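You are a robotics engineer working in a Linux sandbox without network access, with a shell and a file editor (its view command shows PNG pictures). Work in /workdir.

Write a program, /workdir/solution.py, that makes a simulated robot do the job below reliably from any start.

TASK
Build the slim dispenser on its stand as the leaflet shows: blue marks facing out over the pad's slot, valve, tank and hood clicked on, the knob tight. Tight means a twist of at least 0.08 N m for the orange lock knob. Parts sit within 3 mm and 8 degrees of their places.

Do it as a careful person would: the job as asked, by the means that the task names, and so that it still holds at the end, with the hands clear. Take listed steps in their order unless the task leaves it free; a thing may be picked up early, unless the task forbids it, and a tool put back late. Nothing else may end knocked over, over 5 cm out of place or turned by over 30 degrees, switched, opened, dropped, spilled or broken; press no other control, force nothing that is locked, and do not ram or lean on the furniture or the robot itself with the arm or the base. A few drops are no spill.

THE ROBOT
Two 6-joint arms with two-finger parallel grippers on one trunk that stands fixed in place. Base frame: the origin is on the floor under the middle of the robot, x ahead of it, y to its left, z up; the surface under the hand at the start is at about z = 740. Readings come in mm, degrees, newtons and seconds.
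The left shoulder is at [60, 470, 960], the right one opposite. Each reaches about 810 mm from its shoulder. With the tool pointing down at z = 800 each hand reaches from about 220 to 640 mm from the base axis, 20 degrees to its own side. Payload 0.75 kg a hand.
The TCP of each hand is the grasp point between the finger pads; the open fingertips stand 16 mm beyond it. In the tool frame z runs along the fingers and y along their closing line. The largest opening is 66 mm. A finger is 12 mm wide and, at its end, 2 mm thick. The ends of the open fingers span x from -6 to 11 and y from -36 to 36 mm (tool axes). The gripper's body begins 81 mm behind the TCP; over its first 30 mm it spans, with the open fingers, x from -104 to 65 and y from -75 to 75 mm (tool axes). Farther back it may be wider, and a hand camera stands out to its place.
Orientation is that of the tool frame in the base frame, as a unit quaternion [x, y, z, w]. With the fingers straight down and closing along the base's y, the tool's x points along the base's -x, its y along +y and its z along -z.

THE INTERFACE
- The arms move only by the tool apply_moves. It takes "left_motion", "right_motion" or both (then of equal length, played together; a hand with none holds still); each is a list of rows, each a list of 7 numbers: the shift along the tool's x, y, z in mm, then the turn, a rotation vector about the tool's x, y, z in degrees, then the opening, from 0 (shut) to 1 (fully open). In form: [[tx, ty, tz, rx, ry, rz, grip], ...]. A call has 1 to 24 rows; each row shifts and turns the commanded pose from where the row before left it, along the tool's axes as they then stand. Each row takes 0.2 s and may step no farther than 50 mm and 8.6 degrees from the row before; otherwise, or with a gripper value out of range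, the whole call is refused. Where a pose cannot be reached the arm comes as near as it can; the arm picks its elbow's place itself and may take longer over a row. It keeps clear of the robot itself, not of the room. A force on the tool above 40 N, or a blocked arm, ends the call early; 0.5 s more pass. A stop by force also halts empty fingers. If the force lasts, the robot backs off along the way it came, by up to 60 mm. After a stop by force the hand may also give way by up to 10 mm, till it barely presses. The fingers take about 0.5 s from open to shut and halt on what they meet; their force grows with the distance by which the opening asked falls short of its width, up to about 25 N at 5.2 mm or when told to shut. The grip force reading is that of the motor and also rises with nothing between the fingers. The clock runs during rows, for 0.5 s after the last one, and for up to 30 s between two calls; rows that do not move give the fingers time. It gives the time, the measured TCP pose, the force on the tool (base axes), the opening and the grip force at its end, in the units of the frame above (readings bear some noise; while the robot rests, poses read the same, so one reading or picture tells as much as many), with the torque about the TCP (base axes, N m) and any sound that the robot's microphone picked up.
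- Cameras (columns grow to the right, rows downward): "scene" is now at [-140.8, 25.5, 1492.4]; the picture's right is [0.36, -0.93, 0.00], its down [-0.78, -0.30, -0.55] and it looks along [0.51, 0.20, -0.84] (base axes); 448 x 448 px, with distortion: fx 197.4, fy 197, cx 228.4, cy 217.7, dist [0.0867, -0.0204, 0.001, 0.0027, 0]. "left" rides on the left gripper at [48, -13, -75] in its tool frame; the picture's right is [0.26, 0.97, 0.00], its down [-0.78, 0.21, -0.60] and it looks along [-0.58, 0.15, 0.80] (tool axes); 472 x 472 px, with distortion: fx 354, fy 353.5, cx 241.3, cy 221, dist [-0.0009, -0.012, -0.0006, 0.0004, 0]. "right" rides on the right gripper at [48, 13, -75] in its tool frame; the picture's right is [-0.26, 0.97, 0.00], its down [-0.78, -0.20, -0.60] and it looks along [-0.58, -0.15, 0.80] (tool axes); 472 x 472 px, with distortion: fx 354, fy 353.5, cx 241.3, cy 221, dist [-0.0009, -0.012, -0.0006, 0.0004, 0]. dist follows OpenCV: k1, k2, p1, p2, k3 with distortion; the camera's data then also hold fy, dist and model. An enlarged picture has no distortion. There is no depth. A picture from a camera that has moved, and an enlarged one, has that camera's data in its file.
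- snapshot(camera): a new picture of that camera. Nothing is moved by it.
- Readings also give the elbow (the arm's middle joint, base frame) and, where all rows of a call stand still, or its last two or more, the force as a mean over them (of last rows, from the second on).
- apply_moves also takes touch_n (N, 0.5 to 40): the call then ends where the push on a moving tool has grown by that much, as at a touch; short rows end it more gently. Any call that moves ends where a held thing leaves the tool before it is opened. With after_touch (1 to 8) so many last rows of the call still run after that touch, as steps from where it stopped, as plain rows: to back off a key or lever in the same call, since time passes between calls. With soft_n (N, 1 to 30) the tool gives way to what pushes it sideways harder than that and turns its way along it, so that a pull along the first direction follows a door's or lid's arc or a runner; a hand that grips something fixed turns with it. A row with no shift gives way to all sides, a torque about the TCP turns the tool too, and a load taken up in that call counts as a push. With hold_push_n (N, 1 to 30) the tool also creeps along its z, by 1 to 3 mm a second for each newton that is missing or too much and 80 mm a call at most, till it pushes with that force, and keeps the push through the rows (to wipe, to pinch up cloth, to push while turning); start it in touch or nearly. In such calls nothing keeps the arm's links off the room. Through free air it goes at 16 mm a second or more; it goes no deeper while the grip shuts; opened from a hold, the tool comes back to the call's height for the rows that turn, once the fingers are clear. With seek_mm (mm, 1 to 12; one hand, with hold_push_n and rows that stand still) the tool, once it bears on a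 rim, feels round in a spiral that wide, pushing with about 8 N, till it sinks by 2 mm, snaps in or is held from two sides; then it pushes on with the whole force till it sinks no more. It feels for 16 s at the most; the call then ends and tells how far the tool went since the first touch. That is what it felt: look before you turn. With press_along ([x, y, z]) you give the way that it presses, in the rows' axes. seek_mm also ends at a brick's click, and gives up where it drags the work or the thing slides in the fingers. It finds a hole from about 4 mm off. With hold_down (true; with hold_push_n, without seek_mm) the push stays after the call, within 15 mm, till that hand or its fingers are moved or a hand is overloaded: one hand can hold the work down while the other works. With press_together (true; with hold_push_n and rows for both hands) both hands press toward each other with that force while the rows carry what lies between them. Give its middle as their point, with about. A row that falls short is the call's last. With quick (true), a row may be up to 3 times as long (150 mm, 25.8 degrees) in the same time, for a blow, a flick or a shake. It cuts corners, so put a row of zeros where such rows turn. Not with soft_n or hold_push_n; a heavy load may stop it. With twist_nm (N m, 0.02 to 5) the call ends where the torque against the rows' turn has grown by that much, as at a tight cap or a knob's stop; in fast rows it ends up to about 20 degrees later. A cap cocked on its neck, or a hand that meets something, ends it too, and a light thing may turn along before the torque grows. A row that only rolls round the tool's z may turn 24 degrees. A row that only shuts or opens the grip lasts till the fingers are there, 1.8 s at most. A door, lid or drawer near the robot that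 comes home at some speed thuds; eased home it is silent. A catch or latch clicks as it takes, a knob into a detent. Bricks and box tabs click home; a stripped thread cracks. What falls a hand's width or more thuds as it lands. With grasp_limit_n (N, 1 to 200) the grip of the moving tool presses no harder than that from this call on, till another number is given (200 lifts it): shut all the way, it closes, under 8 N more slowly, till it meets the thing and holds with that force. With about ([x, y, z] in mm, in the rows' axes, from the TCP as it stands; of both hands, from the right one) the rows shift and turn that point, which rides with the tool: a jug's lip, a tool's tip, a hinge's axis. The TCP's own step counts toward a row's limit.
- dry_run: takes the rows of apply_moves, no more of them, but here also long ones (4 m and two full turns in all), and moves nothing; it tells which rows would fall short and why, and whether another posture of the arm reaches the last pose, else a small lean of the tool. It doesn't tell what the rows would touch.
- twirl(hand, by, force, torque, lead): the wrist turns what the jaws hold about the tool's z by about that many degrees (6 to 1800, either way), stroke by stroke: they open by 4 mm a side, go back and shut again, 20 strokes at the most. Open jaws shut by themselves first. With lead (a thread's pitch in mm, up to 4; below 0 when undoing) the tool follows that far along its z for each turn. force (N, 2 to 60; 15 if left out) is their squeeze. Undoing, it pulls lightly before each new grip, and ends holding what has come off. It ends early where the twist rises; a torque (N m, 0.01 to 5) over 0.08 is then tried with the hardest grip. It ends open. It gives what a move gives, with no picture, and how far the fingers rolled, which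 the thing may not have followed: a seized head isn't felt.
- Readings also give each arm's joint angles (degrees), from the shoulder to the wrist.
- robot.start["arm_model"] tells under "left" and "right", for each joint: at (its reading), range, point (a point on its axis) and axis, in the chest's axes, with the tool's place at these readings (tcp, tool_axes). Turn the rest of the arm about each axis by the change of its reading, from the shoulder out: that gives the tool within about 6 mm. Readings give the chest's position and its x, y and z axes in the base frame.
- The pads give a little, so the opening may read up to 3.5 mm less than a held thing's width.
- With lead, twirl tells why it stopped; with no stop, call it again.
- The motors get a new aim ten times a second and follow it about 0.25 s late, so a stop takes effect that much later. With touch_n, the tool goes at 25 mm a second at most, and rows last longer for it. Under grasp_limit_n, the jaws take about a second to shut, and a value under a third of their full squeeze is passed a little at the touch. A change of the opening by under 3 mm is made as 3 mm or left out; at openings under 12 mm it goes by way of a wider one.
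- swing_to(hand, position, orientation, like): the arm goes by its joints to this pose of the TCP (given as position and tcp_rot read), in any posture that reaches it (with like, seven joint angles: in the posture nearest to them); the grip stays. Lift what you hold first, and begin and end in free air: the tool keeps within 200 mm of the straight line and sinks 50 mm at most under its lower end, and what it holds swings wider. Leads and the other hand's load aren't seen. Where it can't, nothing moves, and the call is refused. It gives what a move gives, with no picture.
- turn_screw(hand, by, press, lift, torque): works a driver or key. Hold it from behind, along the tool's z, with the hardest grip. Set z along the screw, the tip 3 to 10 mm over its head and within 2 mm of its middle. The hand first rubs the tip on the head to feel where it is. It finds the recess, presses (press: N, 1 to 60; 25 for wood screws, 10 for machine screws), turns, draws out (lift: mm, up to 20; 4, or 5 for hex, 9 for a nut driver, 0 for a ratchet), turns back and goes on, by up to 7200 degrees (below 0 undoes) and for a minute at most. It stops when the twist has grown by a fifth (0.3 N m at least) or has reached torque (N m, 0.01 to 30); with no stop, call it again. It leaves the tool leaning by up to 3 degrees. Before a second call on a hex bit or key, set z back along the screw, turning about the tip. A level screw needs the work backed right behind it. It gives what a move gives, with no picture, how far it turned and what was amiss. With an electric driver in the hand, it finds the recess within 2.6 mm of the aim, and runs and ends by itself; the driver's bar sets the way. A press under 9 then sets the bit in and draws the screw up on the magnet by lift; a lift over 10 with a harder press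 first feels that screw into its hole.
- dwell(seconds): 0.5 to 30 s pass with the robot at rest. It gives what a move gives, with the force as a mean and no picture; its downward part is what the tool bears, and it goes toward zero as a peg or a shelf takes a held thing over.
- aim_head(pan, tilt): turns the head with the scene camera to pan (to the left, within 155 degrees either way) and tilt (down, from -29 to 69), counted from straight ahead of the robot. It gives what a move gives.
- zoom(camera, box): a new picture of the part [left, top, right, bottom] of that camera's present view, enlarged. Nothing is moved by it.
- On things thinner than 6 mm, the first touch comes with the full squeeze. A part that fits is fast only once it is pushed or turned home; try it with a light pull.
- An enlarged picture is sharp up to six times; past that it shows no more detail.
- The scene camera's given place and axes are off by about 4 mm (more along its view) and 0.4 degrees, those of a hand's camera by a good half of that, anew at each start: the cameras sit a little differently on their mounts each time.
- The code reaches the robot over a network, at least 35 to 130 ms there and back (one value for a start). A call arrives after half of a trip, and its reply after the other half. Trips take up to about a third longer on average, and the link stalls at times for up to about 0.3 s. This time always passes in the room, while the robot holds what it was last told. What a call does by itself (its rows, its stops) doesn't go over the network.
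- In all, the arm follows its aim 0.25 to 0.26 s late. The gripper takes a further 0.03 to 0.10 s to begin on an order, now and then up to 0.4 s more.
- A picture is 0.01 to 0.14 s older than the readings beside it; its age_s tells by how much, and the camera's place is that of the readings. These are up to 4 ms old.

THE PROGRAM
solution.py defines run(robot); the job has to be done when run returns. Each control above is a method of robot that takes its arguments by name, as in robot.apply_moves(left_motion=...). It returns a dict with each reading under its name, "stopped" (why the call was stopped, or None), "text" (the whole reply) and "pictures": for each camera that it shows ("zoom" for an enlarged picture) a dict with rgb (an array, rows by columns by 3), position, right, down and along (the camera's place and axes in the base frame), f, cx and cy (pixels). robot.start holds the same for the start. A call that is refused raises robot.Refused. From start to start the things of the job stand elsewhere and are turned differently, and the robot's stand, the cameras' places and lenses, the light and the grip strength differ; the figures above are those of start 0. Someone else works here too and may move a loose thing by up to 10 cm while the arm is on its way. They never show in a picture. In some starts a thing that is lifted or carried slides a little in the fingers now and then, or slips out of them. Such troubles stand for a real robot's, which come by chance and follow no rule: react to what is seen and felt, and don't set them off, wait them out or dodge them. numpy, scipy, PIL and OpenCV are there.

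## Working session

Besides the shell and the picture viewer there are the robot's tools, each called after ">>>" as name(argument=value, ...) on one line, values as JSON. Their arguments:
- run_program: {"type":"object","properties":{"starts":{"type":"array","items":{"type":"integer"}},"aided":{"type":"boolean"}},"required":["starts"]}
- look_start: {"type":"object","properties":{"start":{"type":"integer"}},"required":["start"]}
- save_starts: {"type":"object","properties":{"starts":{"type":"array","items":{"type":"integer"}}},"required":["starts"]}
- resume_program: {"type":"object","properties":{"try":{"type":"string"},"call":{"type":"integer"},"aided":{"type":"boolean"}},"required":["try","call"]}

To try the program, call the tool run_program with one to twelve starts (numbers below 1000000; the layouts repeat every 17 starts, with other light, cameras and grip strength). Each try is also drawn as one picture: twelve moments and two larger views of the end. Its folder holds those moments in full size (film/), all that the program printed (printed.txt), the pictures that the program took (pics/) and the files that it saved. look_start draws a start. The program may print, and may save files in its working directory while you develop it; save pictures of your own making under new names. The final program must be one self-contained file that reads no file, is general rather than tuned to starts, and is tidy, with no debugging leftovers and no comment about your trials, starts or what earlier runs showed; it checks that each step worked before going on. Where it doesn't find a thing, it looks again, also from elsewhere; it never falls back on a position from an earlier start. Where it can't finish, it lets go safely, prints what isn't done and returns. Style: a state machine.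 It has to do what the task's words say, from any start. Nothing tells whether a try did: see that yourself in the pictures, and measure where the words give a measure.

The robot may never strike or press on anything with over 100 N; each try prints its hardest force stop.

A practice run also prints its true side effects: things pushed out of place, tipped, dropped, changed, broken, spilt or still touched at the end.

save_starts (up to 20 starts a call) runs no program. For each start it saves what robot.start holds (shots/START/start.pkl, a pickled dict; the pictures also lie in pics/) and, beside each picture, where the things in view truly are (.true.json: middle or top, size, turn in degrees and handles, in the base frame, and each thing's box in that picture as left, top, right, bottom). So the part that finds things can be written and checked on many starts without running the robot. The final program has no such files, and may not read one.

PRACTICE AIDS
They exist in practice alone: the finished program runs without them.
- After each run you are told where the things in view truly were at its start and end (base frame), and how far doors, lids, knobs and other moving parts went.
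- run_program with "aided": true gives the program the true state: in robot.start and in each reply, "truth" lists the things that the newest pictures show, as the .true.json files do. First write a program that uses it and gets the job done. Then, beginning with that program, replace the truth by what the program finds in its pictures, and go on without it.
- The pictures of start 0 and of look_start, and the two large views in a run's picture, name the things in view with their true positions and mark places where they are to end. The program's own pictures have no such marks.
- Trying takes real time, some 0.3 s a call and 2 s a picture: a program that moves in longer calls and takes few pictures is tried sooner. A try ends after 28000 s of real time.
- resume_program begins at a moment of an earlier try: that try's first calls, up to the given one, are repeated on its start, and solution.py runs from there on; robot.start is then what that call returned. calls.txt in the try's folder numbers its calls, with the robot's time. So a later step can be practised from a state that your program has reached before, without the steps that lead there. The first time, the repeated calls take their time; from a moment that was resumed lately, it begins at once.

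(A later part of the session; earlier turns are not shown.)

```bash
cd /workdir && wc -l src/*.py && cat src/k_build.py
```

```text
   235 src/a_geom.py
   180 src/b_things.py
   347 src/c_vision.py
    71 src/d_kin.py
   166 src/e_arm.py
   152 src/f_belief.py
   219 src/g_hand.py
   380 src/h_world.py
   315 src/i_plan.py
   569 src/k_build.py
  2634 total


# --------------------------------------------------------------------------- the job

SUPPORT = dict(nozzle='stand', pump='nozzle', valve='pump', tank='stand', pad='stand', strainer='tank', hood='tank', knob='hood')
RIM = dict(PASSING, tank=9, hood=6)     # how far above its seat a part meets the rim that it goes into or over
INSIDE = dict(                          # and from where on it is caught there, so that pulling it back could undo the stack
    nozzle=15, pump=4.5, valve=4.5, tank=4.5, pad=8, strainer=20, hood=3.3, knob=8)
PROUD = dict(valve=1.5, tank=1.5, hood=1.5, knob=6.2)   # and how far it rests till it is clicked or screwed on
SETTLING = dict(strainer=0, knob=1)     # N; these go down by themselves, and a push would only rock the stack
CLICKS = ('valve', 'tank', 'hood')
TOPS = dict(                            # the opening and the height at which the fingertips press on a part
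    nozzle=(17, 40), pump=(19, 36), valve=(0, 19), tank=(36, 152), pad=(0, 63), strainer=(31, 37), hood=(40, 24))
BASE = np.array(list(product((-48, 33), (-28, 28), (29, 52))))          # the regions that are watched while a part goes on
TOP = np.array(list(product((-33, 33), (-28, 28), (160, 187))))
PITCH = 1.0                             # of the knob's thread
TWIST = 0.14                            # N m; what the knob needs, with a margin for the reading
PATIENCE = 10                           # setbacks with one part before giving up


class Builder:
    """The state machine. Each state is a method that returns the next one."""

    def __init__(self, robot):
        self.world, self.refusal = World(robot), robot.Refused
        self.link, self.todo = self.world.link, list(PARTS)
        self.view = self.move = self.hand = self.part = self.shun = self.arc = self.trouble = None
        self.setbacks = self.detours = self.pecks = self.presses = self.unseen = self.vain = self.rechecks = 0
        self.wound, self.heights, self.twists, self.drag, self.showings = 0.0, [], [], None, {}

    def run(self):
        state = self.wake
        while state:
            try:
                state = state()
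            except (Setback, self.refusal) as trouble:
                self.setbacks, self.trouble = self.setbacks + 1, trouble
                state = self.recover if self.setbacks < PATIENCE + 4 else self.let_go if state != self.let_go else None
        print('Not fitted: %s; %s.' % (', '.join(self.todo), self.trouble) if self.todo else 'The dispenser is built.')

    # ----------------------------------------------------------------------- finding and choosing

    def wake(self):
        for hand in self.world.hands:
            self.world.gauge(hand)
        return self.survey

    def survey(self):
        for hand in self.world.hands:
            self.world.park(hand)
        self.view = self.world.panorama()
        if self.setbacks >= PATIENCE:
            return None
        return self.scout if self.todo and not self.locate() else self.take_stock

    def locate(self):
        """Finds the parts on the list in the head's view. Tells whether that leaves no doubt about the next one."""
        world = self.world
        due = world.things[self.todo[0]]
        world.search(self.view, self.todo, due if due is self.part else None)
        if self.vain > 1:
            due.found, self.vain = False, 0
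        elif due is self.part and (self.setbacks or not due.found) and world.rummage(self.view, due):
            return False
        return due.found

    def take_stock(self):
        """Puts the parts that are no longer on their seats back on the list, going by how well each first showed there.
        A stray part may hide those under it, so it is found before they are judged."""
        for part in [self.world.things[name] for name in reversed(PARTS) if name not in self.todo]:
            seen = self.world.observe(self.view, part)
            if seen is not None:
                first = self.showings.setdefault(part.name, part.scores[self.view.frame])
                part.found = seen or part.scores[self.view.frame] >= 0.6 * first
            if not part.found:
                self.part, self.todo = part, [name for name in PARTS if name in self.todo + [part.name]]
                return self.take_stock if self.locate() else self.scout
        if not self.todo and self.rechecks < 2:
            self.recheck()
        return self.plan if self.todo else None

    def recheck(self):
        """Puts back on the list what the last steps may have upset: the loose pad, and the catches under the knob."""
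        pad, self.rechecks = self.world.things['pad'], self.rechecks + 1
        pad.loosen(spread(0.1, 3.0), pad.pose[:3, 3])
        self.world.observe(self.view, pad)
        self.todo = ['pad'] if self.world.astray(pad) > 2 else [] if self.latched() else ['knob']

    def scout(self):
        """Looks for the next part with the hands' cameras: where it was last seen, on its seat and all over the bench."""
        world = self.world
        due = world.things[self.todo[0]]
        last = [due.middle] if due.found else [due.middle * (1, 1, 0) + UP * TABLE] * (due is self.part)
        bench = [(x, y, TABLE) for x, y in ((380, -170), (350, 60), (380, 300), (620, 320), (560, 110), (590, -150))]
        for place in last + [apply(world.seat(due), due.shape.middle)] * world.stand.found + bench:
            hand = world.hands[int(place[1] < 0)]
            T = vantage(world, hand, np.array([place]), ((0, 12), (-20, -8))[self.setbacks % 2], (330, 400))
            if T is None:
                continue
            hand.arm.set_opening(WIDEST)
            world.travel(hand, T)
            world.scan(hand, due, due is self.part)
            world.park(hand)
            if due.found:
                self.view = world.panorama()
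                return self.take_stock
        raise Setback('the %s is nowhere to be seen' % due.name)

    def plan(self):
        """Chooses the next move: of the next part, or else of a later one that is in its way."""
        world = self.world
        part = self.part = world.things[self.todo[0]]
        if self.mounted() and (self.presses < 4 or part.kind in (HOOD, KNOB)):      # pulling these would undo the stack
            return self.wind if part.kind is KNOB and not self.tight() else self.press
        self.shun, self.pecks, self.presses, self.wound, self.heights, self.twists = None, 0, 0, 0.0, [], []
        self.move = Planner(world, part, self.setbacks).first_move()
        for other in sorted(self.near(part, 120), key=lambda thing: np.linalg.norm(thing.middle - part.middle)):
            if self.move is None and other.name in self.todo and Planner(world, part, without=[other]).first_move():
                self.shun = part.middle
                self.move = Planner(world, other, self.setbacks, shun=self.shun).first_move()
        self.move = self.move or best_shove(world, part, self.setbacks)
        if self.move is None:
            part.found = False
            raise Setback('no hand can take the %s' % part.name)
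        self.hand, self.part = self.move.hand, self.move.part
        return self.approach

    def near(self, part, reach):
        return [thing for thing in self.world.known([part]) if thing.name not in SCENERY
                and np.linalg.norm(thing.middle - part.middle) < reach + thing.shape.radius]

    # ----------------------------------------------------------------------- picking up

    def gripping(self):
        """The tool's pose for the planned grip, as the part lies now."""
        return self.part.pose @ self.move.grip.pose

    def confirm(self, others=()):
        """Measures the part with the hand that is about to take it."""
        world, hand, part = self.world, self.hand, self.part
        part.found = bool(world.look(hand.lens, [part, *others], part.corners)
                          or world.orient(hand, [part]) and world.look(hand.lens, [part]))
        self.vain = 0 if part.found else self.vain + 1
        if not part.found or max(gap(part.pose, self.move.start)) > 15:
            raise Setback('the %s is not where it was' % part.name)

    def approach(self):
        self.hand.arm.set_opening(self.move.grip.opening)
        self.world.travel(self.hand, backed(self.gripping(), STANDOFF))
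        self.part.loosen(lying_cover(2.0, 2.0), self.part.middle)
        self.confirm(self.near(self.part, 50))
        return self.shove if len(self.move.path) else self.grasp

    def shove(self):
        """Pushes a part that no hand can take to where one can."""
        hand, part = self.hand, self.part
        hand.arm.set_opening(0)
        hand.glide(backed(self.gripping(), 40))
        if self.world.look(hand.lens, [part]) is False:
            raise Setback('the %s is not where it was' % part.name)
        hand.glide(self.gripping(), 8)
        hand.arm.touching, path = True, part.pose @ self.move.path
        part.found, self.setbacks = False, self.setbacks + 1
        hand.follow([T for a, b in zip(path, path[1:]) for T in line(a, b, 6)] + [path[-2]])
        hand.withdraw()
        return self.survey

    def grasp(self):
        hand, part = self.hand, self.part
        hand.glide(backed(self.gripping(), 35))
        for back in (14, 3):
            self.confirm()
            hand.steer(backed(self.gripping(), back))
        self.confirm()
        for _ in range(3):
            hand.creep(self.gripping())
            if np.linalg.norm(hand.miss(self.gripping())) < 1.2:
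                break
        hand.arm.touching = True
        hand.arm.set_opening(0, grasp_limit_n=200)
        if hand.empty or abs(hand.width - self.move.grip.width + 1.3) > 3:
            raise Setback('the fingers missed the %s' % part.name)
        hand.drift()
        hand.held, hand.held_width, self.unseen = part, hand.width, 0
        part.hang_on(hand.tool)
        self.inspect()
        return self.lift

    def inspect(self):
        """Measures how the part sits in the fingers."""
        hand, part = self.hand, self.part
        for mm, degrees in ((1.0, 2.0), (4.0, 8.0)):
            part.loosen(spread(mm, degrees), apply(hand.pose, TIP))
            if self.world.look(hand.lens, [part]) is not False:
                self.unseen = 0
                return
        self.unseen += 1
        raise Setback('the %s does not show in the fingers' % part.name)

    def lift(self):
        """Lifts the part till it is clear of everything."""
        world, hand = self.world, self.hand
        for mm in (rise(world, self.part), 30, 30, 30, 30, 30):
            if hand.arm.touching or (world.room(hand) < 10 and hand.posture(raised(hand.pose, mm)) is not None):
                hand.glide(raised(hand.pose, mm), 7)
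                hand.arm.touching = False
        if self.unseen < 2:
            self.inspect()
        return self.carry

    # ----------------------------------------------------------------------- putting in place

    def support(self):
        return self.world.things[SUPPORT[self.part.name]]

    def unsupported(self):
        """Whether the top of the stack has been missed in several views."""
        return self.support().kind in (TANK, HOOD) and self.support().name not in self.todo and self.support().misses > 2

    def seat(self):
        """Where the part belongs, going by the thing that it goes on."""
        return self.support().pose @ inv(self.support().kind.seat) @ self.part.kind.seat

    def offset(self):
        """How far the part is to the side of its seat and above it, in mm, and how far it is turned from it."""
        error, turns = inv(self.seat()) @ self.part.pose, self.part.kind.turns
        turned = min(gap(error, spin(z=a))[1] for a in turns) if turns else angle(error[:3, 2], UP)
        return np.hypot(error[0, 3], error[1, 3]), error[2, 3], turned

    def mounted(self):
        aside, height, turned = self.offset()
        return aside < 3.5 and turned < 9 and -4 < height < INSIDE[self.part.name] + 0.7

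    def placing(self, height=0.0):
        """The tool's pose that holds the part so high over its goal. After misses, the aim circles round the seat
        and turns a little to either side."""
        under, reach = self.support() if self.move.seats else self.world.stand, np.clip(0.25 * (self.pecks - 2), 0, 0.9)
        dither = pose(reach * turn(UP * 137 * self.pecks)[0] + UP * height)
        goal = under.pose @ inv(under.kind.seat) @ self.move.goal @ spin(z=reach * (0, 1, -1)[self.pecks // 2 % 3])
        return dither @ goal @ inv(self.part.local)

    def goes(self):
        """How many goes a part gets before it is lifted well off and measured afresh."""
        return 8 if self.part.kind is HOOD else 4

    def foot(self):
        return self.part.local[:3, 3]

    def miss(self, height=0.0):
        """From so high over its goal to where the foot of the part is."""
        return self.hand.miss(self.placing(height), self.foot())

    def carry(self):
        """Brings the part over its goal. One that has slid out of measure or will not go in is put down, to be taken anew."""
        world, hand, part = self.world, self.hand, self.part
        askew = self.unseen > 1
        aside = askew or self.setbacks >= PATIENCE or self.pecks >= 3 * self.goes() or self.unsupported()
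        move = (Planner(world, part, shun=world.stand.middle if aside else self.shun).first_move()
                or Planner(world, part, shun=world.stand.middle, anywhere=True).first_move())
        if move is None:
            raise Setback('there is no place for the %s' % part.name)
        self.move = move
        if askew:
            world.travel(hand, self.placing(LIFT + 15 + TABLE - apply(self.placing(), hand.load())[:, 2].min()))
            return self.set_down
        world.travel(hand, self.placing(PASSING[part.name] + 30 if move.seats else LIFT), self.inspect if part.kind is TANK else None)
        self.inspect()
        if not move.seats:
            hand.glide(self.placing(12), 6)
            return self.set_down
        self.watch()
        T = self.outlook()
        if T is not None:
            world.other(hand).arm.set_opening(WIDEST)
            world.travel(world.other(hand), T)
        return self.align

    def outlook(self):
        """A pose from which the other hand sees the part go on, across the first one's line of sight. A box is seen
        over a corner, since square on it shows poorly how it is turned."""
        hand, part, seat = self.hand, self.part, self.seat()
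        joint = apply(seat, part.shape.points[::3] * (1, 1, 0) + UP * (RIM[part.name] + 2))
        across = turn(UP * (0, 40, -40)[self.setbacks % 3]) @ unit(joint.mean(0) - hand.camera.pose[:3, 3])

        def dislike(way):
            square = max(0.38 * (1 - way[2] ** 2) - abs(np.prod(way @ seat[:3, :2])), 0)
            return 2 * (way @ across) ** 2 + 9 * square * (part.kind in (TANK, HOOD))

        return vantage(self.world, self.world.other(hand), joint, (30, 45, 58), (170, 230, 300, 380), dislike, hand.posture(self.placing()))

    def watch(self):
        """Measures the part against what it goes on, with each camera that has them in sight, and gives what each one
        tells. Where a camera misses it, the part or the arm is not where it seems, and it looks again with more doubt."""
        world, part = self.world, self.part
        site = np.r_[part.corners, apply(world.stand.pose, BASE if part.kind.seat[2, 3] < 100 else TOP)]
        things = list(dict.fromkeys([part, self.support(), world.stand] + [world.things['tank']] * (part.kind is PAD)))
        before, seen = part.pose, []
        if part.name in MARKS and part.sure < 1:
            world.look(world.head, [part])
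        if part.kind is HOOD:
            world.look(world.head, things, np.r_[site, self.support().corners])
        for hand in (self.hand, world.other(self.hand)):
            if hand.lens.covers(part.corners) and gap(hand.camera.pose, part.pose)[0] < 450:
                seen.append(world.look(hand.lens, things, site))
                if seen[-1] is False:
                    frame, doubt = (self.hand.tool, spread(5.0, 1.0)) if self.hand.held else (part, spread(3.0, 4.0))
                    frame.loosen(doubt, part.middle)
                    seen[-1] = world.look(hand.lens, things, site)
        if gap(before, part.pose)[1] > 90:
            raise Setback('the %s faces the wrong way' % part.name)
        return seen

    def align(self):
        """Brings the part down to just over the rim, in line with it. The hood has next to no play."""
        hand, name = self.hand, self.part.name
        rim = RIM[name]
        for height in sorted({PASSING[name] + 17, rim + 17, rim + 10}, reverse=True):
            if height < self.miss()[2] + 2:
                if False in self.watch() and not self.pecks and self.setbacks < 3:
                    raise Setback('the cameras disagree about the %s' % name)
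                hand.steer(self.placing(height), self.foot())
        for _ in range(3):
            self.watch()
            error = twist_between(hand.pose, self.placing())[3:]
            if np.linalg.norm(error) < 1.5 and (name != 'hood' or abs(error[2]) < 0.4):
                break
            hand.glide(self.placing(rim + 8), 6)
        if self.unsupported():
            raise Setback('the %s is not on its seat' % self.support().name)
        hand.creep(self.placing(rim + 4), self.foot())
        self.watch()
        for _ in range(4):
            miss = self.miss(rim)
            if np.hypot(miss[0], miss[1]) < 0.7:
                break
            hand.creep(self.placing(rim + max(miss[2] - 0.5, 2)), self.foot())
        self.link.catches = min(self.link.catches, self.due_catches() - (name in CLICKS))
        return self.insert

    def set_down(self):
        self.hand.descend(self.placing(), self.foot())
        return self.release

    def insert(self):
        """Lowers the part onto its seat. Where it lands on the rim instead, it is lifted off for another go."""
        hand, name = self.hand, self.part.name
        before, proud = self.miss()[2], PROUD.get(name, 0)
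        for _ in range(3):
            hand.descend(self.placing(proud), self.foot(), RIM[name] - proud)
            if not proud + 2.5 < self.miss()[2] < RIM[name] - 1:
                break
        hand.bear((SETTLING.get(name, 4),))
        self.support().loosen(spread(0.3, 0.1), self.support().middle)
        self.inspect()
        self.watch()
        _, height, turned = self.offset()
        sinking = proud + 2.5 < height < min(before, RIM[name]) - 1.5
        if height < INSIDE[name] and turned < (4 if name == 'hood' else 8) and not sinking:
            return self.click if name in CLICKS else self.release
        hand.bear((0,))
        if sinking:
            return self.insert
        hand.creep(self.placing(max(RIM[name] + 5, height + 4)), self.foot())
        hand.arm.touching = False
        self.pecks += 1
        if self.pecks % self.goes() == 0:
            self.support().loosen(spread(2.0, 0.5), self.support().middle)
            self.part.sure, self.part.scores[hand.camera] = 0.0, 1.0
            raise Setback('the %s does not go in' % name)
        return self.align

    def click(self):
        self.hand.bear((10, 16, 22), self.latched)
        self.hand.bear((0,))
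        return self.release

    def release(self):
        hand, part = self.hand, self.part
        hand.held = None
        part.hang_on(self.world.stand)
        hand.arm.set_opening(hand.held_width + 14)
        hand.withdraw(10 * (part.pose[2, 2] > 0.9))
        if self.move.seats:
            return self.verify
        part.loosen(spread(1.5, 2.0), part.middle)
        self.detours += 1
        if self.detours > 3:
            raise Setback('the %s is no nearer to its seat' % part.name)
        return self.survey

    # ----------------------------------------------------------------------- making fast

    def due_catches(self):
        """How many catches hold once the next part is home."""
        return sum(name not in self.todo[1:] for name in CLICKS)

    def latched(self):
        return self.link.catches >= self.due_catches()

    def reach_top(self, thing, height, opening):
        """Brings the handiest hand near to the top of a part that sits in its place."""
        world, point = self.world, apply(thing.pose, UP * height)
        hand, self.arc = widest_arc(world, thing, point, opening)
        self.hand = hand
        world.park(world.other(hand))
        hand.arm.set_opening(opening)
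        world.travel(hand, backed(pose(point) @ self.arc[len(self.arc) // 2], 45))
        self.review()

    def review(self):
        """Measures the part anew where it sits."""
        for thing, doubt in ((self.support(), spread(0.5, 0.2)), (self.part, spread(1.5, 1.5))):
            if thing is not self.world.stand:
                thing.loosen(doubt, thing.middle)
        self.part.found = any(self.watch()) and self.offset()[1] > -4
        if not self.part.found or not self.mounted():
            self.part.loosen(spread(3.0, 3.0), self.part.middle)
            raise Setback('the %s is not on its seat' % self.part.name)

    def press(self):
        """Presses the part home with the fingertips, and all that lies under it. The catches do not take under a
        push on the knob, so the fingertips go on the hood to both sides of it. A loose part is also set upright."""
        thing = self.support() if self.part.kind is KNOB else self.part
        opening, height = TOPS[thing.name]
        self.presses += 1
        self.reach_top(thing, height, opening)
        hand, T = self.hand, self.arc[len(self.arc) // 2]
        edge = TIP + (5 * (T[2, 0] < -0.1), 0, 0)

        def touching(above):
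            return pose(apply(thing.pose, UP * height) + UP * above - apply(T, edge)) @ T

        hand.glide(touching(10), 8)
        self.watch()
        hand.creep(touching(4), edge)
        hand.descend(touching(0), edge)
        if thing.name in CLICKS:
            hand.bear((6, 11, 16, 21, 26)[:3 + self.presses], self.latched)
        else:
            hand.bear((3,))
            hand.creep(pose((apply(self.seat(), UP * height) - apply(thing.pose, UP * height)) * (1, 1, 0)) @ hand.pose)
            hand.bear((8,))
        hand.bear((3,))
        hand.withdraw(15)
        return self.verify

    def around(self, i, sunk=0.0):
        """A pose of the arc round the knob. Leaning fingers reach a little past its axis, so as not to slide off."""
        ahead = self.arc[i][:3, 2] * (1, 1, 0)
        return pose(apply(self.part.pose, UP * (4 + 3 * np.linalg.norm(ahead) - sunk)) + 5 * ahead) @ self.arc[i]

    def stroke(self, stops, grip):
        """Turns the knob along the arc with a grip of so many N. Gives the mean of the twists read at the stops after
        the first, or None where the fingers lost hold. Shut beside the knob, they would fling the stack by opening."""
        hand, first, twists = self.hand, stops[0], []
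        here = min(range(len(self.arc)), key=lambda i: gap(self.arc[i], hand.pose)[1])
        hand.follow([self.around(i) for i in [*range(here, first, -1), first]])
        self.review()
        for _ in range(2):
            if np.linalg.norm(hand.miss(self.around(first))) > 0.6:
                hand.creep(self.around(first))
        hand.arm.touching = True
        if grip:
            hand.arm.set_opening(0, grasp_limit_n=grip)
        for start, end in zip(stops, stops[1:]):
            if hand.arm.follow([hand.as_read(self.around(i, (i - first) / (stops[-1] - first))) for i in range(start + 1, end + 1)]):
                if hand.width > HOLDS['knob'][0] - 4:
                    hand.arm.set_opening(42)
                hand.withdraw()
                return None
            twists.append(hand.twist_about(self.part.middle))
        hand.arm.set_opening(42)
        hand.arm.touching = False
        return np.mean(twists)

    def tight(self):
        return sum(twist > TWIST for twist in self.twists) >= 2

    def wind(self):
        """Brings the open fingers round the knob."""
        self.reach_top(self.part, 6, 42)
        self.hand.glide(self.around(len(self.arc) // 2), 8)
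        self.drag = None
        return self.run_down

    def run_down(self):
        """Runs the knob down most of its thread, with a grip so light that it hardly rocks the stack. These long
        strokes would squeeze it out of the fingers once it has come to its stop."""
        heights, sweep = self.heights, (len(self.arc) - 1) * 5 / 360 * PITCH
        nearly = self.wound + sweep > PROUD['knob'] - 0.5 and heights[0] - heights[-1] > 3.5
        stalled = len(heights) > 3 and heights[-4] - 0.3 < heights[-1] < 3
        if nearly or stalled or self.wound > 1.5 * PROUD['knob']:
            return self.tighten
        held = self.stroke((0, len(self.arc) - 1), 1.5) is not None
        heights.append(self.offset()[1])
        self.wound += sweep if held else sweep / 2
        return self.run_down if held else self.wind

    def tighten(self):
        """Turns the knob on in short, firm strokes, which slip when it is tight. The twist on it is what the arm
        reads beyond its own drag, as felt with open fingers."""
        stops = np.unique(np.clip(len(self.arc) // 2 + np.array([-5, 0, 2, 4]), 0, len(self.arc) - 1))
        if self.drag is None:
            self.drag = self.stroke(stops, 0)
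            return self.wind if self.drag is None else self.tighten
        if len(self.twists) > 60:
            raise Setback('the knob does not get tight')
        twist = self.stroke(stops, min(10 + 2.5 * sum(twist > TWIST / 3 for twist in self.twists), 24))
        self.twists.append(0.0 if twist is None else twist - self.drag)
        if twist is None:
            return self.wind
        if not self.tight():
            return self.tighten
        self.hand.withdraw()
        return self.verify

    def verify(self):
        """Goes on to the next part only when this one is seen to be home and heard to be fast."""
        part = self.part
        self.review()
        if part.kind is KNOB and not self.tight():
            return self.wind
        (_, height, turned), fast = self.offset(), self.latched() or part.name not in PROUD
        if self.presses < 4 and not (fast and (height < 1.3 and turned < 3.5 or part.kind is KNOB or self.presses > 1)):
            return self.press
        if height > (5 if part.kind is KNOB else 2.5) or not (fast or self.setbacks > 2):
            raise Setback('the %s does not go home' % part.name)
        if part.name in PROUD or self.latched():
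            self.link.catches = self.due_catches()
        part.put(self.world.seat(part), spread(0.4, 0.3), self.world.stand)
        self.todo.remove(part.name)
        self.showings.pop(part.name, None)
        self.setbacks = self.detours = self.presses = 0
        return self.survey

    # ----------------------------------------------------------------------- setbacks

    def recover(self):
        """Carries on with a part that is still in the fingers; else backs the hands off and looks at everything anew."""
        world = self.world
        for hand in world.hands:
            if hand.slipped:
                self.link.call('dwell', seconds=1)
                hand.held_width, hand.held.misses, self.unseen = hand.width, 1, 2
                if hand.empty:
                    hand.held.lose(hand.held.pose)
                    hand.held = None
            if hand.held:
                world.park(world.other(hand))
                return self.release if self.move.seats and self.mounted() else self.lift
            if hand.arm.touching or world.room(hand) < 10:
                hand.arm.set_opening(hand.width + 14)
                hand.withdraw()
        return self.survey

    def let_go(self):
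        """The last resort: lowers a part that is still in the fingers till it bears on something, and lets go."""
        for hand in self.world.hands:
            part, hand.held = hand.held, None
            if part:
                hand.descend(raised(hand.pose, TABLE - apply(part.pose, part.shape.points)[:, 2].min()), TIP)
            if hand.arm.touching:
                hand.arm.set_opening(hand.width + 14)
                hand.withdraw()
        return None


def run(robot):
    Builder(robot).run()
```

```bash
cd /workdir && cat src/h_world.py
```

```text
# --------------------------------------------------------------------------- the bench as the robot knows it

SEEN = 0.45                             # a fit with this score confirms a thing where it was expected
FOUND = 0.55                            # and with this one a thing that was searched for, or one that is easily mistaken
MISTAKABLE = ('stand', 'pad')
SCENERY = ('leaflet', 'neighbour')      # known only well enough to keep clear of them
SLIDING = np.diag([7, 1, 7, 2, 8, 2]) ** 2              # how a part may shift between the pads, in the tool's axes
TRUNK = Solid((200, 700), 0, 828, (-28, 0))


class World:
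    def __init__(self, robot):
        self.link, self.belief = Link(robot), Belief()
        self.hands = [Hand(self.link, self.belief, side) for side in ('left', 'right')]
        kinds = dict(FIXTURES, **PARTS, neighbour=NEIGHBOUR)
        self.things = {name: Thing(self.belief, name, kind) for name, kind in kinds.items()}
        self.stand = self.things['stand']
        self.head = self.outline = None

    def other(self, hand):
        return self.hands[hand is self.hands[0]]

    def known(self, without=()):
        return [thing for thing in self.things.values() if thing.found and thing not in without]

    def seat(self, part):
        return self.stand.pose @ part.kind.seat

    def astray(self, part):
        """How far the middle of a part is from where it belongs."""
        return np.linalg.norm(part.middle - apply(self.seat(part), part.shape.middle))

    def blockers(self, lens_frame, without=()):
        return [(thing.shape, thing.pose) for thing in self.known(without)] + [
            blocker for hand in self.hands for blocker in hand.blockers(lens_frame is hand.camera)]

    # ----------------------------------------------------------------------- looking

    def doubt(self, thing, camera):
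        """By how many mm a thing may lie off where a camera expects it."""
        return np.sqrt(np.linalg.eigvalsh(self.belief.between(thing, camera, thing.middle)[1][:3, :3])[-1])

    def match(self, view, frame, shape, blockers, doubt, guesses=()):
        """The best fit of a shape near to where its frame is believed to be, or to other guesses. It counts in its
        favour that much of the shape shows and in the right colours, and against it that it lies far off."""
        T, middle = frame.pose, apply(frame.pose, shape.middle)
        cover = 2 * self.belief.between(frame, view.frame, middle)[1] + doubt
        reach = 3 * np.sqrt(np.linalg.eigvalsh(cover[:3, :3])[-1])
        fits = [Fit(view, shape, guess, cover, T, blockers, (12, 8, 6, 4, 2, 2)) for guess in [T, *guesses]]
        for guess in [T, *guesses]:
            sight = apply(guess, shape.middle) - view.eye
            for _, ray in slide(view, shape, guess, reach, blockers, 3 if guess is T else 1):
                aside = np.linalg.norm(np.cross(ray, unit(apply(fits[0].pose, shape.middle) - view.eye))) * view.f
                if aside > 3 or guess is not T:
                    start = pose(ray * np.linalg.norm(sight) - sight) @ guess
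                    fits.append(Fit(view, shape, start, cover, T, blockers, (9, 6, 4, 3, 2, 2)))

        def evidence(fit):
            step = change(shape, T, fit.pose)
            support = (fit.edges * (0.3 + 0.7 * fit.paint) - 0.25) * np.sqrt(fit.share_seen + 0.01)
            return support - 0.004 * step @ np.linalg.solve(cover, step)

        return max(fits, key=evidence)

    def rematch(self, view, part, blockers, fit):
        """A better fit of a held part, if there is one that has it slid or tipped between the pads."""
        tool, ray = part.parent.pose, unit(part.middle - view.eye)
        ways = lever(part.middle - apply(tool, TIP)) @ np.kron(np.eye(2), tool[:3, :3])
        guesses = [changed(part.shape, part.pose, np.r_[ray * mm, 0, 0, 0] + ways[:, 4] * degrees)
                   for mm in (-6, 0, 6, 12, 18) for degrees in (-8, 0, 8)] + [raised(part.pose, -mm) for mm in range(3, 22, 3)]
        slid = self.match(view, part, part.shape, blockers, ways @ SLIDING @ ways.T, guesses)
        wanted = max(fit.likeness + 0.08 + 2 * max(fit.paint - slid.paint - 0.1, 0), FOUND)
        if slid.likeness < wanted or slid.share_seen < 0.6 * fit.share_seen:
            return fit
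        part.loosen(ways @ SLIDING @ ways.T, part.middle)
        return slid

    def observe(self, view, thing):
        """Measures a thing in a view. True where it shows, False where it is missing, None where one can't tell."""
        blockers = self.blockers(view.frame, [thing])
        trace = Trace(view, thing.shape, thing.pose, blockers)
        enough = 0.04 if self.doubt(thing, view.frame) < 2.5 else 0.15
        if trace.share_seen < enough or len(trace.points) < 18:
            return None
        fit = self.match(view, thing, thing.shape, blockers, spread(0.5, 0.5))
        in_hand = any(hand.held is thing and hand.camera is view.frame for hand in self.hands)
        if in_hand and fit.likeness < max(FOUND, thing.scores.get(view.frame, 0) - 0.1):
            fit = self.rematch(view, thing, blockers, fit)
        thing.scores[view.frame] = fit.likeness
        if fit.likeness < (FOUND if thing.name in MISTAKABLE else SEEN) or fit.share_seen < 0.8 * enough:
            missing = trace.share_seen > 0.5 or (in_hand and fit.likeness < 0.35)
            thing.misses += missing
            return False if missing else None
        thing.misses = 0
        self.belief.absorb(thing, view, thing.shape, fit)
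        self.check_way(view, thing, blockers, fit)
        return True

    def check_way(self, view, thing, blockers, fit):
        """Settles which way round a thing lies, where its outline leaves that open."""
        if thing.sure < 1 and thing.name in MARKS:
            self.check_mark(view, thing, blockers)
        if thing.sure < 1 and thing.name in WAISTS and view.frame is not self.head.frame:
            self.check_ends(view, thing, blockers, fit)

    def check_ends(self, view, thing, blockers, fit):
        """Turns the idea of a thing end for end where, over all close views so far, it fits better so."""
        starts = [fit.pose @ shift(z=2 * WAISTS[thing.name] + mm) @ spin(x=180) for mm in (-1.5, 0, 1.5)]
        other = max((Fit(view, thing.shape, T, spread(1.5, 3.0), blockers=blockers, reaches=(14, 10, 6, 4, 2, 2)) for T in starts), key=merit)
        if min(other.share_seen, fit.share_seen) > 0.5:
            thing.sure += 3 * (fit.likeness - other.likeness)
        if thing.sure < -0.1:
            thing.sure = -thing.sure
            thing.put(other.pose, spread(2.0, 2.0), thing.parent)

    def check_mark(self, view, thing, blockers):
        """Turns the idea of a thing round where its blue mark proves to be on the other side. Glare can hide a mark,
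        so one that has been seen is not doubted again."""
        blue, squarely = [], unit(thing.middle - view.eye) @ thing.pose[:3, 0] > 0.3
        for T in (thing.pose, thing.pose @ spin(z=180)):
            points = apply(T, MARKS[thing.name])
            uv = view.project(points)[0]
            seen = view.within(uv) & ~blocked(view.eye, points, blockers) & (unit(points[0] - view.eye) @ T[:3, 0] > 0.12)
            blue.append(agreement(view.colours(uv[seen]), 'blue', 1.0).mean() if seen.sum() > 4 else np.nan)
        thing.sure = float(blue[0] > 0.6 or blue[1] > 0.6)
        if (blue[0] < 0.1 and squarely) or blue[1] > 0.6:
            thing.put(thing.pose @ spin(z=180), spread(2.0, 2.0), thing.parent)

    def look(self, lens, things, focus=None):
        """Takes a picture of the things, or of the points in focus, and measures them in it, the best seen first.
        The stand cannot move, so a hand that misses it is not where it seems."""
        for hand in self.hands:
            hand.drift()
        margin = 4 + 2.5 * max(self.doubt(thing, lens.frame) for thing in things)
        view = lens.view(np.concatenate([thing.corners for thing in things]) if focus is None else focus, margin)
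        shown = {t: len(Trace(view, t.shape, t.pose, self.blockers(view.frame, [t]), 8.0).points) for t in things}
        seen = {thing: self.observe(view, thing) for thing in sorted(things, key=shown.get, reverse=True)}
        for hand in self.hands:
            if hand.lens is lens and seen.get(self.stand) is False:
                hand.joints.distrust()
                seen = {thing: self.observe(view, thing) for thing in sorted(seen, key=lambda thing: thing is not self.stand)}
        return seen[things[0]]

    def orient(self, hand, without):
        """Finds anew where a hand is, from the things that its camera has in sight. Tells whether there are any."""
        things = [thing for thing in self.known(without) if thing.name not in SCENERY
                  and hand.lens.covers(thing.corners, 0.6) and gap(hand.camera.pose, thing.pose)[0] < 400]
        if things:
            hand.joints.distrust()
            self.look(hand.lens, things)
        return bool(things)

    def gauge(self, hand):
        """Finds how the hand's camera sits, from where the fingers show in it."""
        wanted = 2
        for width, likeness in ((60, 0.75), (24, 0.75), (45, 0.7), (34, 0.65), (54, FOUND)):
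            hand.arm.set_opening(width)
            shape = finger_shape(hand.width)
            view = hand.lens.view(apply(hand.pose, shape.points[shape.points[:, 2] > -22]), 8)
            guesses = [hand.pose @ pose(step) for step in product((-4, 4), repeat=3)]
            fit = self.match(view, hand.tool, shape, (), spread(0.5, 0.5), guesses)
            if fit.likeness > likeness:
                self.belief.absorb(hand.tool, view, shape, fit)
                wanted -= 1
            if not wanted:
                break

    # ----------------------------------------------------------------------- finding things

    def panorama(self, pan=6):
        """A sharp picture of the whole bench from the head."""
        if self.head is None:
            self.link.call('aim_head', pan=pan, tilt=48)
            picture = self.link.snapshot('scene')
            frame = Frame(self.belief, camera_of(picture), None, np.diag([3, 3, 6, 0.35, 0.35, 0.35]) ** 2)
            self.head = Lens(self.link, 'scene', picture, frame)
        side = self.head.size // 5 + 1
        corners = [np.array([u, v]) * side + self.head.size // 2 for v in (-1, 0) for u in (-1.5, -0.5, 0.5)]
        return View(joined([self.link.zoom('scene', [*c, *(c + side)]) for c in corners]), self.head.frame)

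    def inset(self, places):
        """How far places lie inside the stand's work place or, till the stand is found, inside the bench as it shows."""
        if self.stand.found:
            local = apply(inv(self.stand.pose), places)[..., :2]
            return np.minimum(local - WORK_PLACE[0], WORK_PLACE[1] - local).min(-1)
        along = np.roll(self.outline, -1, axis=0) - self.outline
        inward = along[:, ::-1] * (-1, 1) / np.linalg.norm(along, axis=1)[:, None]
        inward *= np.sign(np.einsum('ij,ij->i', self.outline.mean(0) - self.outline, inward))[:, None]
        inside = (places[..., :2] @ inward.T - np.einsum('ij,ij->i', self.outline, inward)).min(-1)
        return np.minimum(inside, 900 - np.hypot(places[..., 0], places[..., 1]))

    def adopt(self, view, thing, fit, cover, shape=None):
        """Starts a thing anew from a fit that a search gave."""
        if fit is None or merit(fit) < FOUND:
            return False
        thing.put(fit.pose, cover)
        thing.sure, thing.scores[view.frame] = 0.0, merit(fit)
        self.belief.absorb(thing, view, shape or thing.shape, fit)
        self.check_way(view, thing, self.blockers(view.frame, [thing]), fit)
        return True

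    def seek(self, view, thing, kind=None):
        """Searches a view for a thing on the free parts of the table that it sees steeply enough, in its usual rest first."""
        def vacant(places):
            steep = view.eye[2] - places[..., 2] > 0.45 * np.linalg.norm(places - view.eye, axis=-1)
            return steep & (np.minimum(self.inset(places), self.spare(places)) > 0)

        kind, blockers = kind or thing.kind, self.blockers(view.frame, [thing])
        fits = hunt(view, kind, kind.rests[:kind.usual], vacant, blockers)[:1]
        if not fits or merit(fits[0]) < CLEAR:
            fits += hunt(view, kind, kind.rests[kind.usual:], vacant, blockers)[:1]
        return self.adopt(view, thing, max(fits, key=merit, default=None), lying_cover(20.0, 15.0), kind.shape)

    def landing(self, points, ray, steps, room, without):
        """The step along a ray at which the points first come that near to the table or to a thing."""
        moved_on = points + steps[:, None, None] * ray
        return ray * steps[np.argmax(np.minimum(self.spare(moved_on, without), moved_on[..., 2] - TABLE).min(1) < room)]

    def rummage(self, view, part):
        """Searches for a part that has fallen: askew on its seat, or turned anyhow near its last known place, also
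        on top of other things. Tells whether that gave a clearly better fit than the one there was."""
        kind, shape, without = part.kind, part.shape, [part, self.things['leaflet']]
        blockers, wanted = self.blockers(view.frame, [part]), max(part.found * part.scores.get(view.frame, 0), FOUND) + 0.1
        if wanted > 0.9:
            return False
        rays = [unit(spot - view.eye) for spot in blobs(view, kind.main, kind.size, TABLE, lambda places: True, (), 60)]
        places = [view.eye + self.landing(view.eye, ray, np.arange(100, 1500, 5.0), shape.radius / 2, without) for ray in rays]
        places = [p for p in places if np.linalg.norm((p - part.middle)[:2]) < 170 and not blocked(view.eye, p[None], blockers)[0]]
        starts = [pose(self.landing(apply(T, kind.surface), unit(place - view.eye), np.arange(-80, 120, 2.0), -3, without)) @ T
                  for place in places[:5] for T in tumbled(view, kind, place)]
        askew = product((-24, -8, 8, 24), (-24, -8, 8, 24), kind.yaws(15))
        starts += likeliest(view, shape, [changed(shape, self.seat(part) @ spin(z=z), np.array([0, 0, 8, x, y, 0])) for x, y, z in askew], 25, 30)
        fits = [Fit(view, shape, T, spread(6.0, 10.0), blockers=blockers, reaches=(9, 6, 4, 3, 2, 2)) for T in starts]
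        best = max((fit for fit in fits if merit(fit) > wanted), key=lambda fit: merit(fit) * breadth(view, shape, fit.pose) ** 0.5, default=None)
        return self.adopt(view, part, best, spread(8.0, 8.0))

    def seek_fixtures(self, view):
        if self.outline is None:
            self.outline = table_outline(view)
        if not self.stand.found:
            if not self.seek(view, self.stand):
                return
            self.things['neighbour'].put(self.stand.pose, spread(0, 0), self.stand)
        leaflet = self.things['leaflet']
        if not leaflet.found:
            starts = [self.stand.pose @ shift(200) @ spin(z=yaw) for yaw in range(-15, 16, 5)]
            fit = best_placed(view, leaflet.shape, starts, 130, self.blockers(view.frame), (20, 12, 7, 4, 2))
            if fit and fit.score > 0.3:
                leaflet.put(fit.pose, spread(0, 0), self.stand)
        for name, stored in STORED.items():
            fixture = self.things[name]
            if not fixture.found and self.seek(view, fixture, loaded(name)):
                for part, T in stored.items():
                    self.things[part].put(fixture.pose @ T, spread(0.5, 1.0), fixture)

    def seek_at(self, view, part, fixture, place):
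        """Looks for a part at a place of a fixture."""
        last, part.sure = part.pose, 0.0
        part.put(fixture.pose @ place, spread(2.5, 2.0), fixture)
        fit = self.match(view, part, part.shape, self.blockers(view.frame, [part]), spread(0.5, 0.5))
        part.scores[view.frame] = merit(fit)
        if merit(fit) > FOUND:
            self.belief.absorb(part, view, part.shape, fit)
        else:
            part.lose(last)
        return part.found

    def credible(self, lens, part):
        """Whether a find also shows clearly in a closer look, and lies where there is room for it."""
        if not self.look(lens, [part]) or part.scores[lens.frame] < FOUND:
            return False
        points = apply(part.pose, part.kind.surface)
        fitted = part.parent is not None or self.astray(part) < 25
        return fitted or min(self.spare(points, [part]).min(), self.inset(points).min()) > -4

    def scan(self, hand, part, fallen):
        """Searches all that a hand's camera sees for a part; after a doubtful find, that place is searched closely."""
        if self.stand.found and hand.lens.covers(self.stand.corners):
            self.look(hand.lens, [self.stand])
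        hand.drift()
        for closely in (False, True):
            view = hand.lens.view(part.corners, 55) if closely else hand.lens.view()
            self.search(view, [part.name], part)
            if fallen:
                self.rummage(view, part)
            if not part.found or self.credible(hand.lens, part):
                return
            part.found = False

    def search(self, view, names, due=None):
        """Checks these parts in a view and searches it for those that are not where they were. The one that is due
        may also be on its seat, and one that is kept in a rack may still be there, either way round."""
        self.seek_fixtures(view)
        parts = sorted((self.things[name] for name in names), key=lambda part: -part.shape.radius)
        for part in parts:
            part.found = part.found and self.observe(view, part) is not False
        for part in parts:
            places = [(self.stand, part.kind.seat)] * (part is due) + [
                (self.things[name], spin(z=yaw) @ stored[part.name]) for name, stored in STORED.items() if part.name in stored for yaw in (0, 180)]
            if self.stand.found and not part.found and not any(self.seek_at(view, part, *place) for place in places if place[0].found):
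                self.seek(view, part)

    # ----------------------------------------------------------------------- keeping clear

    def spare(self, points, without=(), needs=0.0):
        """The room that each point has to spare from the things on the bench, counted up to 50 mm."""
        flat = points.reshape(-1, 3)
        least = np.full(len(flat), 50.0) + needs
        for thing in self.known(without):
            near = np.nonzero(np.linalg.norm(flat - thing.middle, axis=1) < thing.shape.radius + least + 5)[0]
            for solid in thing.kind.solids if len(near) else ():
                least[near] = np.minimum(least[near], solid.distance(thing.pose, flat[near]))
        return (least - needs).reshape(points.shape[:-1])

    def clearance(self, hand, q, width, without=(), load=np.zeros((0, 3)), other_at=None):
        """Room to spare round an arm in a posture, with a load given as points in the tool's frame."""
        T = hand.at(q)
        points, needs = gripper_points(width)
        centres, radii = hand.spheres(q)
        points, needs = np.r_[apply(T, np.r_[points, load]), centres[5:12]], np.r_[needs, np.zeros(len(load)), radii[5:12]]
        spare = min(self.spare(points, without, needs).min(), (points[:, 2] - needs).min() - TABLE)
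        other = self.other(hand)
        far_centres, far_radii = other.spheres(other.q if other_at is None else other_at)
        apart = (np.linalg.norm(centres[:, None] - far_centres, axis=2) - radii[:, None] - far_radii).min() - 15
        base = apply(T, gripper_points(width)[0]) - hand.chain.shoulder
        own = np.hypot(np.hypot(base[:, 0], base[:, 1]), np.maximum(base[:, 2], 0)).min() - 125
        return min(spare, apart, own, (TRUNK.distance(np.eye(4), points) - needs).min())

    def room(self, hand):
        """Room to spare round an arm and its load where they are."""
        return self.clearance(hand, hand.q, hand.width, [hand.held], hand.load())

    def route(self, hand, goal):
        """Postures that lead to the goal, by the shortest of the ways with ample room, or else with less."""
        start, without, load = hand.q, [hand.held], hand.load()
        ends = [(hand.at(q)[:3, 3], self.clearance(hand, q, hand.width, without, load)) for q in (start, goal)]

        def passable(a, b, room, leeway):
            shares = np.linspace(0, 1, 2 * len(hand.arm.sweep(a, b, 50.0)) + 1)[1:]
            for share in sorted(shares, key=lambda s: s * 7 % 1):
                q = a + share * (b - a)
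                wanted = min([room] + [spare - leeway + 0.15 * np.linalg.norm(hand.at(q)[:3, 3] - at) for at, spare in ends])
                if self.clearance(hand, q, hand.width, without, load) < wanted:
                    return False
            return True

        def over(q):
            T = hand.at(q)
            inward = unit((hand.chain.shoulder - T[:3, 3]) * (1, 1, 0))
            lifted = [hand.posture(pose(inward * back + UP * up) @ T) for up in (40, 90, 150, 230, 300) for back in (0, 0.4 * up, up)]
            return [q] + [p for p in lifted + [hand.posture(backed(T, 60))] if p is not None]

        def length(postures):
            return sum(np.abs((b - a) * (1, 1.5, 1, 0.2, 0.3, 0.1)).sum() for a, b in zip(postures, postures[1:]))

        ways = sorted(([start, a, *via, b, goal] for a in over(start) for b in over(goal) for via in ([], [hand.home])), key=length)
        for room, leeway in ((18, 1.5), (10, 3), (4, 6)):
            legs = {}
            for way in ways:
                pairs = [(a, b) for a, b in zip(way, way[1:]) if a is not b]
                for a, b in sorted(pairs, key=lambda pair: (legs.get((id(pair[0]), id(pair[1])), True), length(pair))):
                    if (id(a), id(b)) not in legs:
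                        legs[id(a), id(b)] = passable(a, b, room, leeway)
                    if not legs[id(a), id(b)]:
                        break
                else:
                    return [b for _, b in pairs]
        raise Setback('no clear way for the %s arm' % hand.side)

    def travel(self, hand, T, check=None):
        goal = hand.posture(T)
        if goal is None:
            raise Setback('a pose lies out of reach')
        hand.swing(self.route(hand, goal), check)

    def park(self, hand):
        if np.abs(hand.q - hand.home).max() > 8:
            hand.swing(self.route(hand, hand.home))
```

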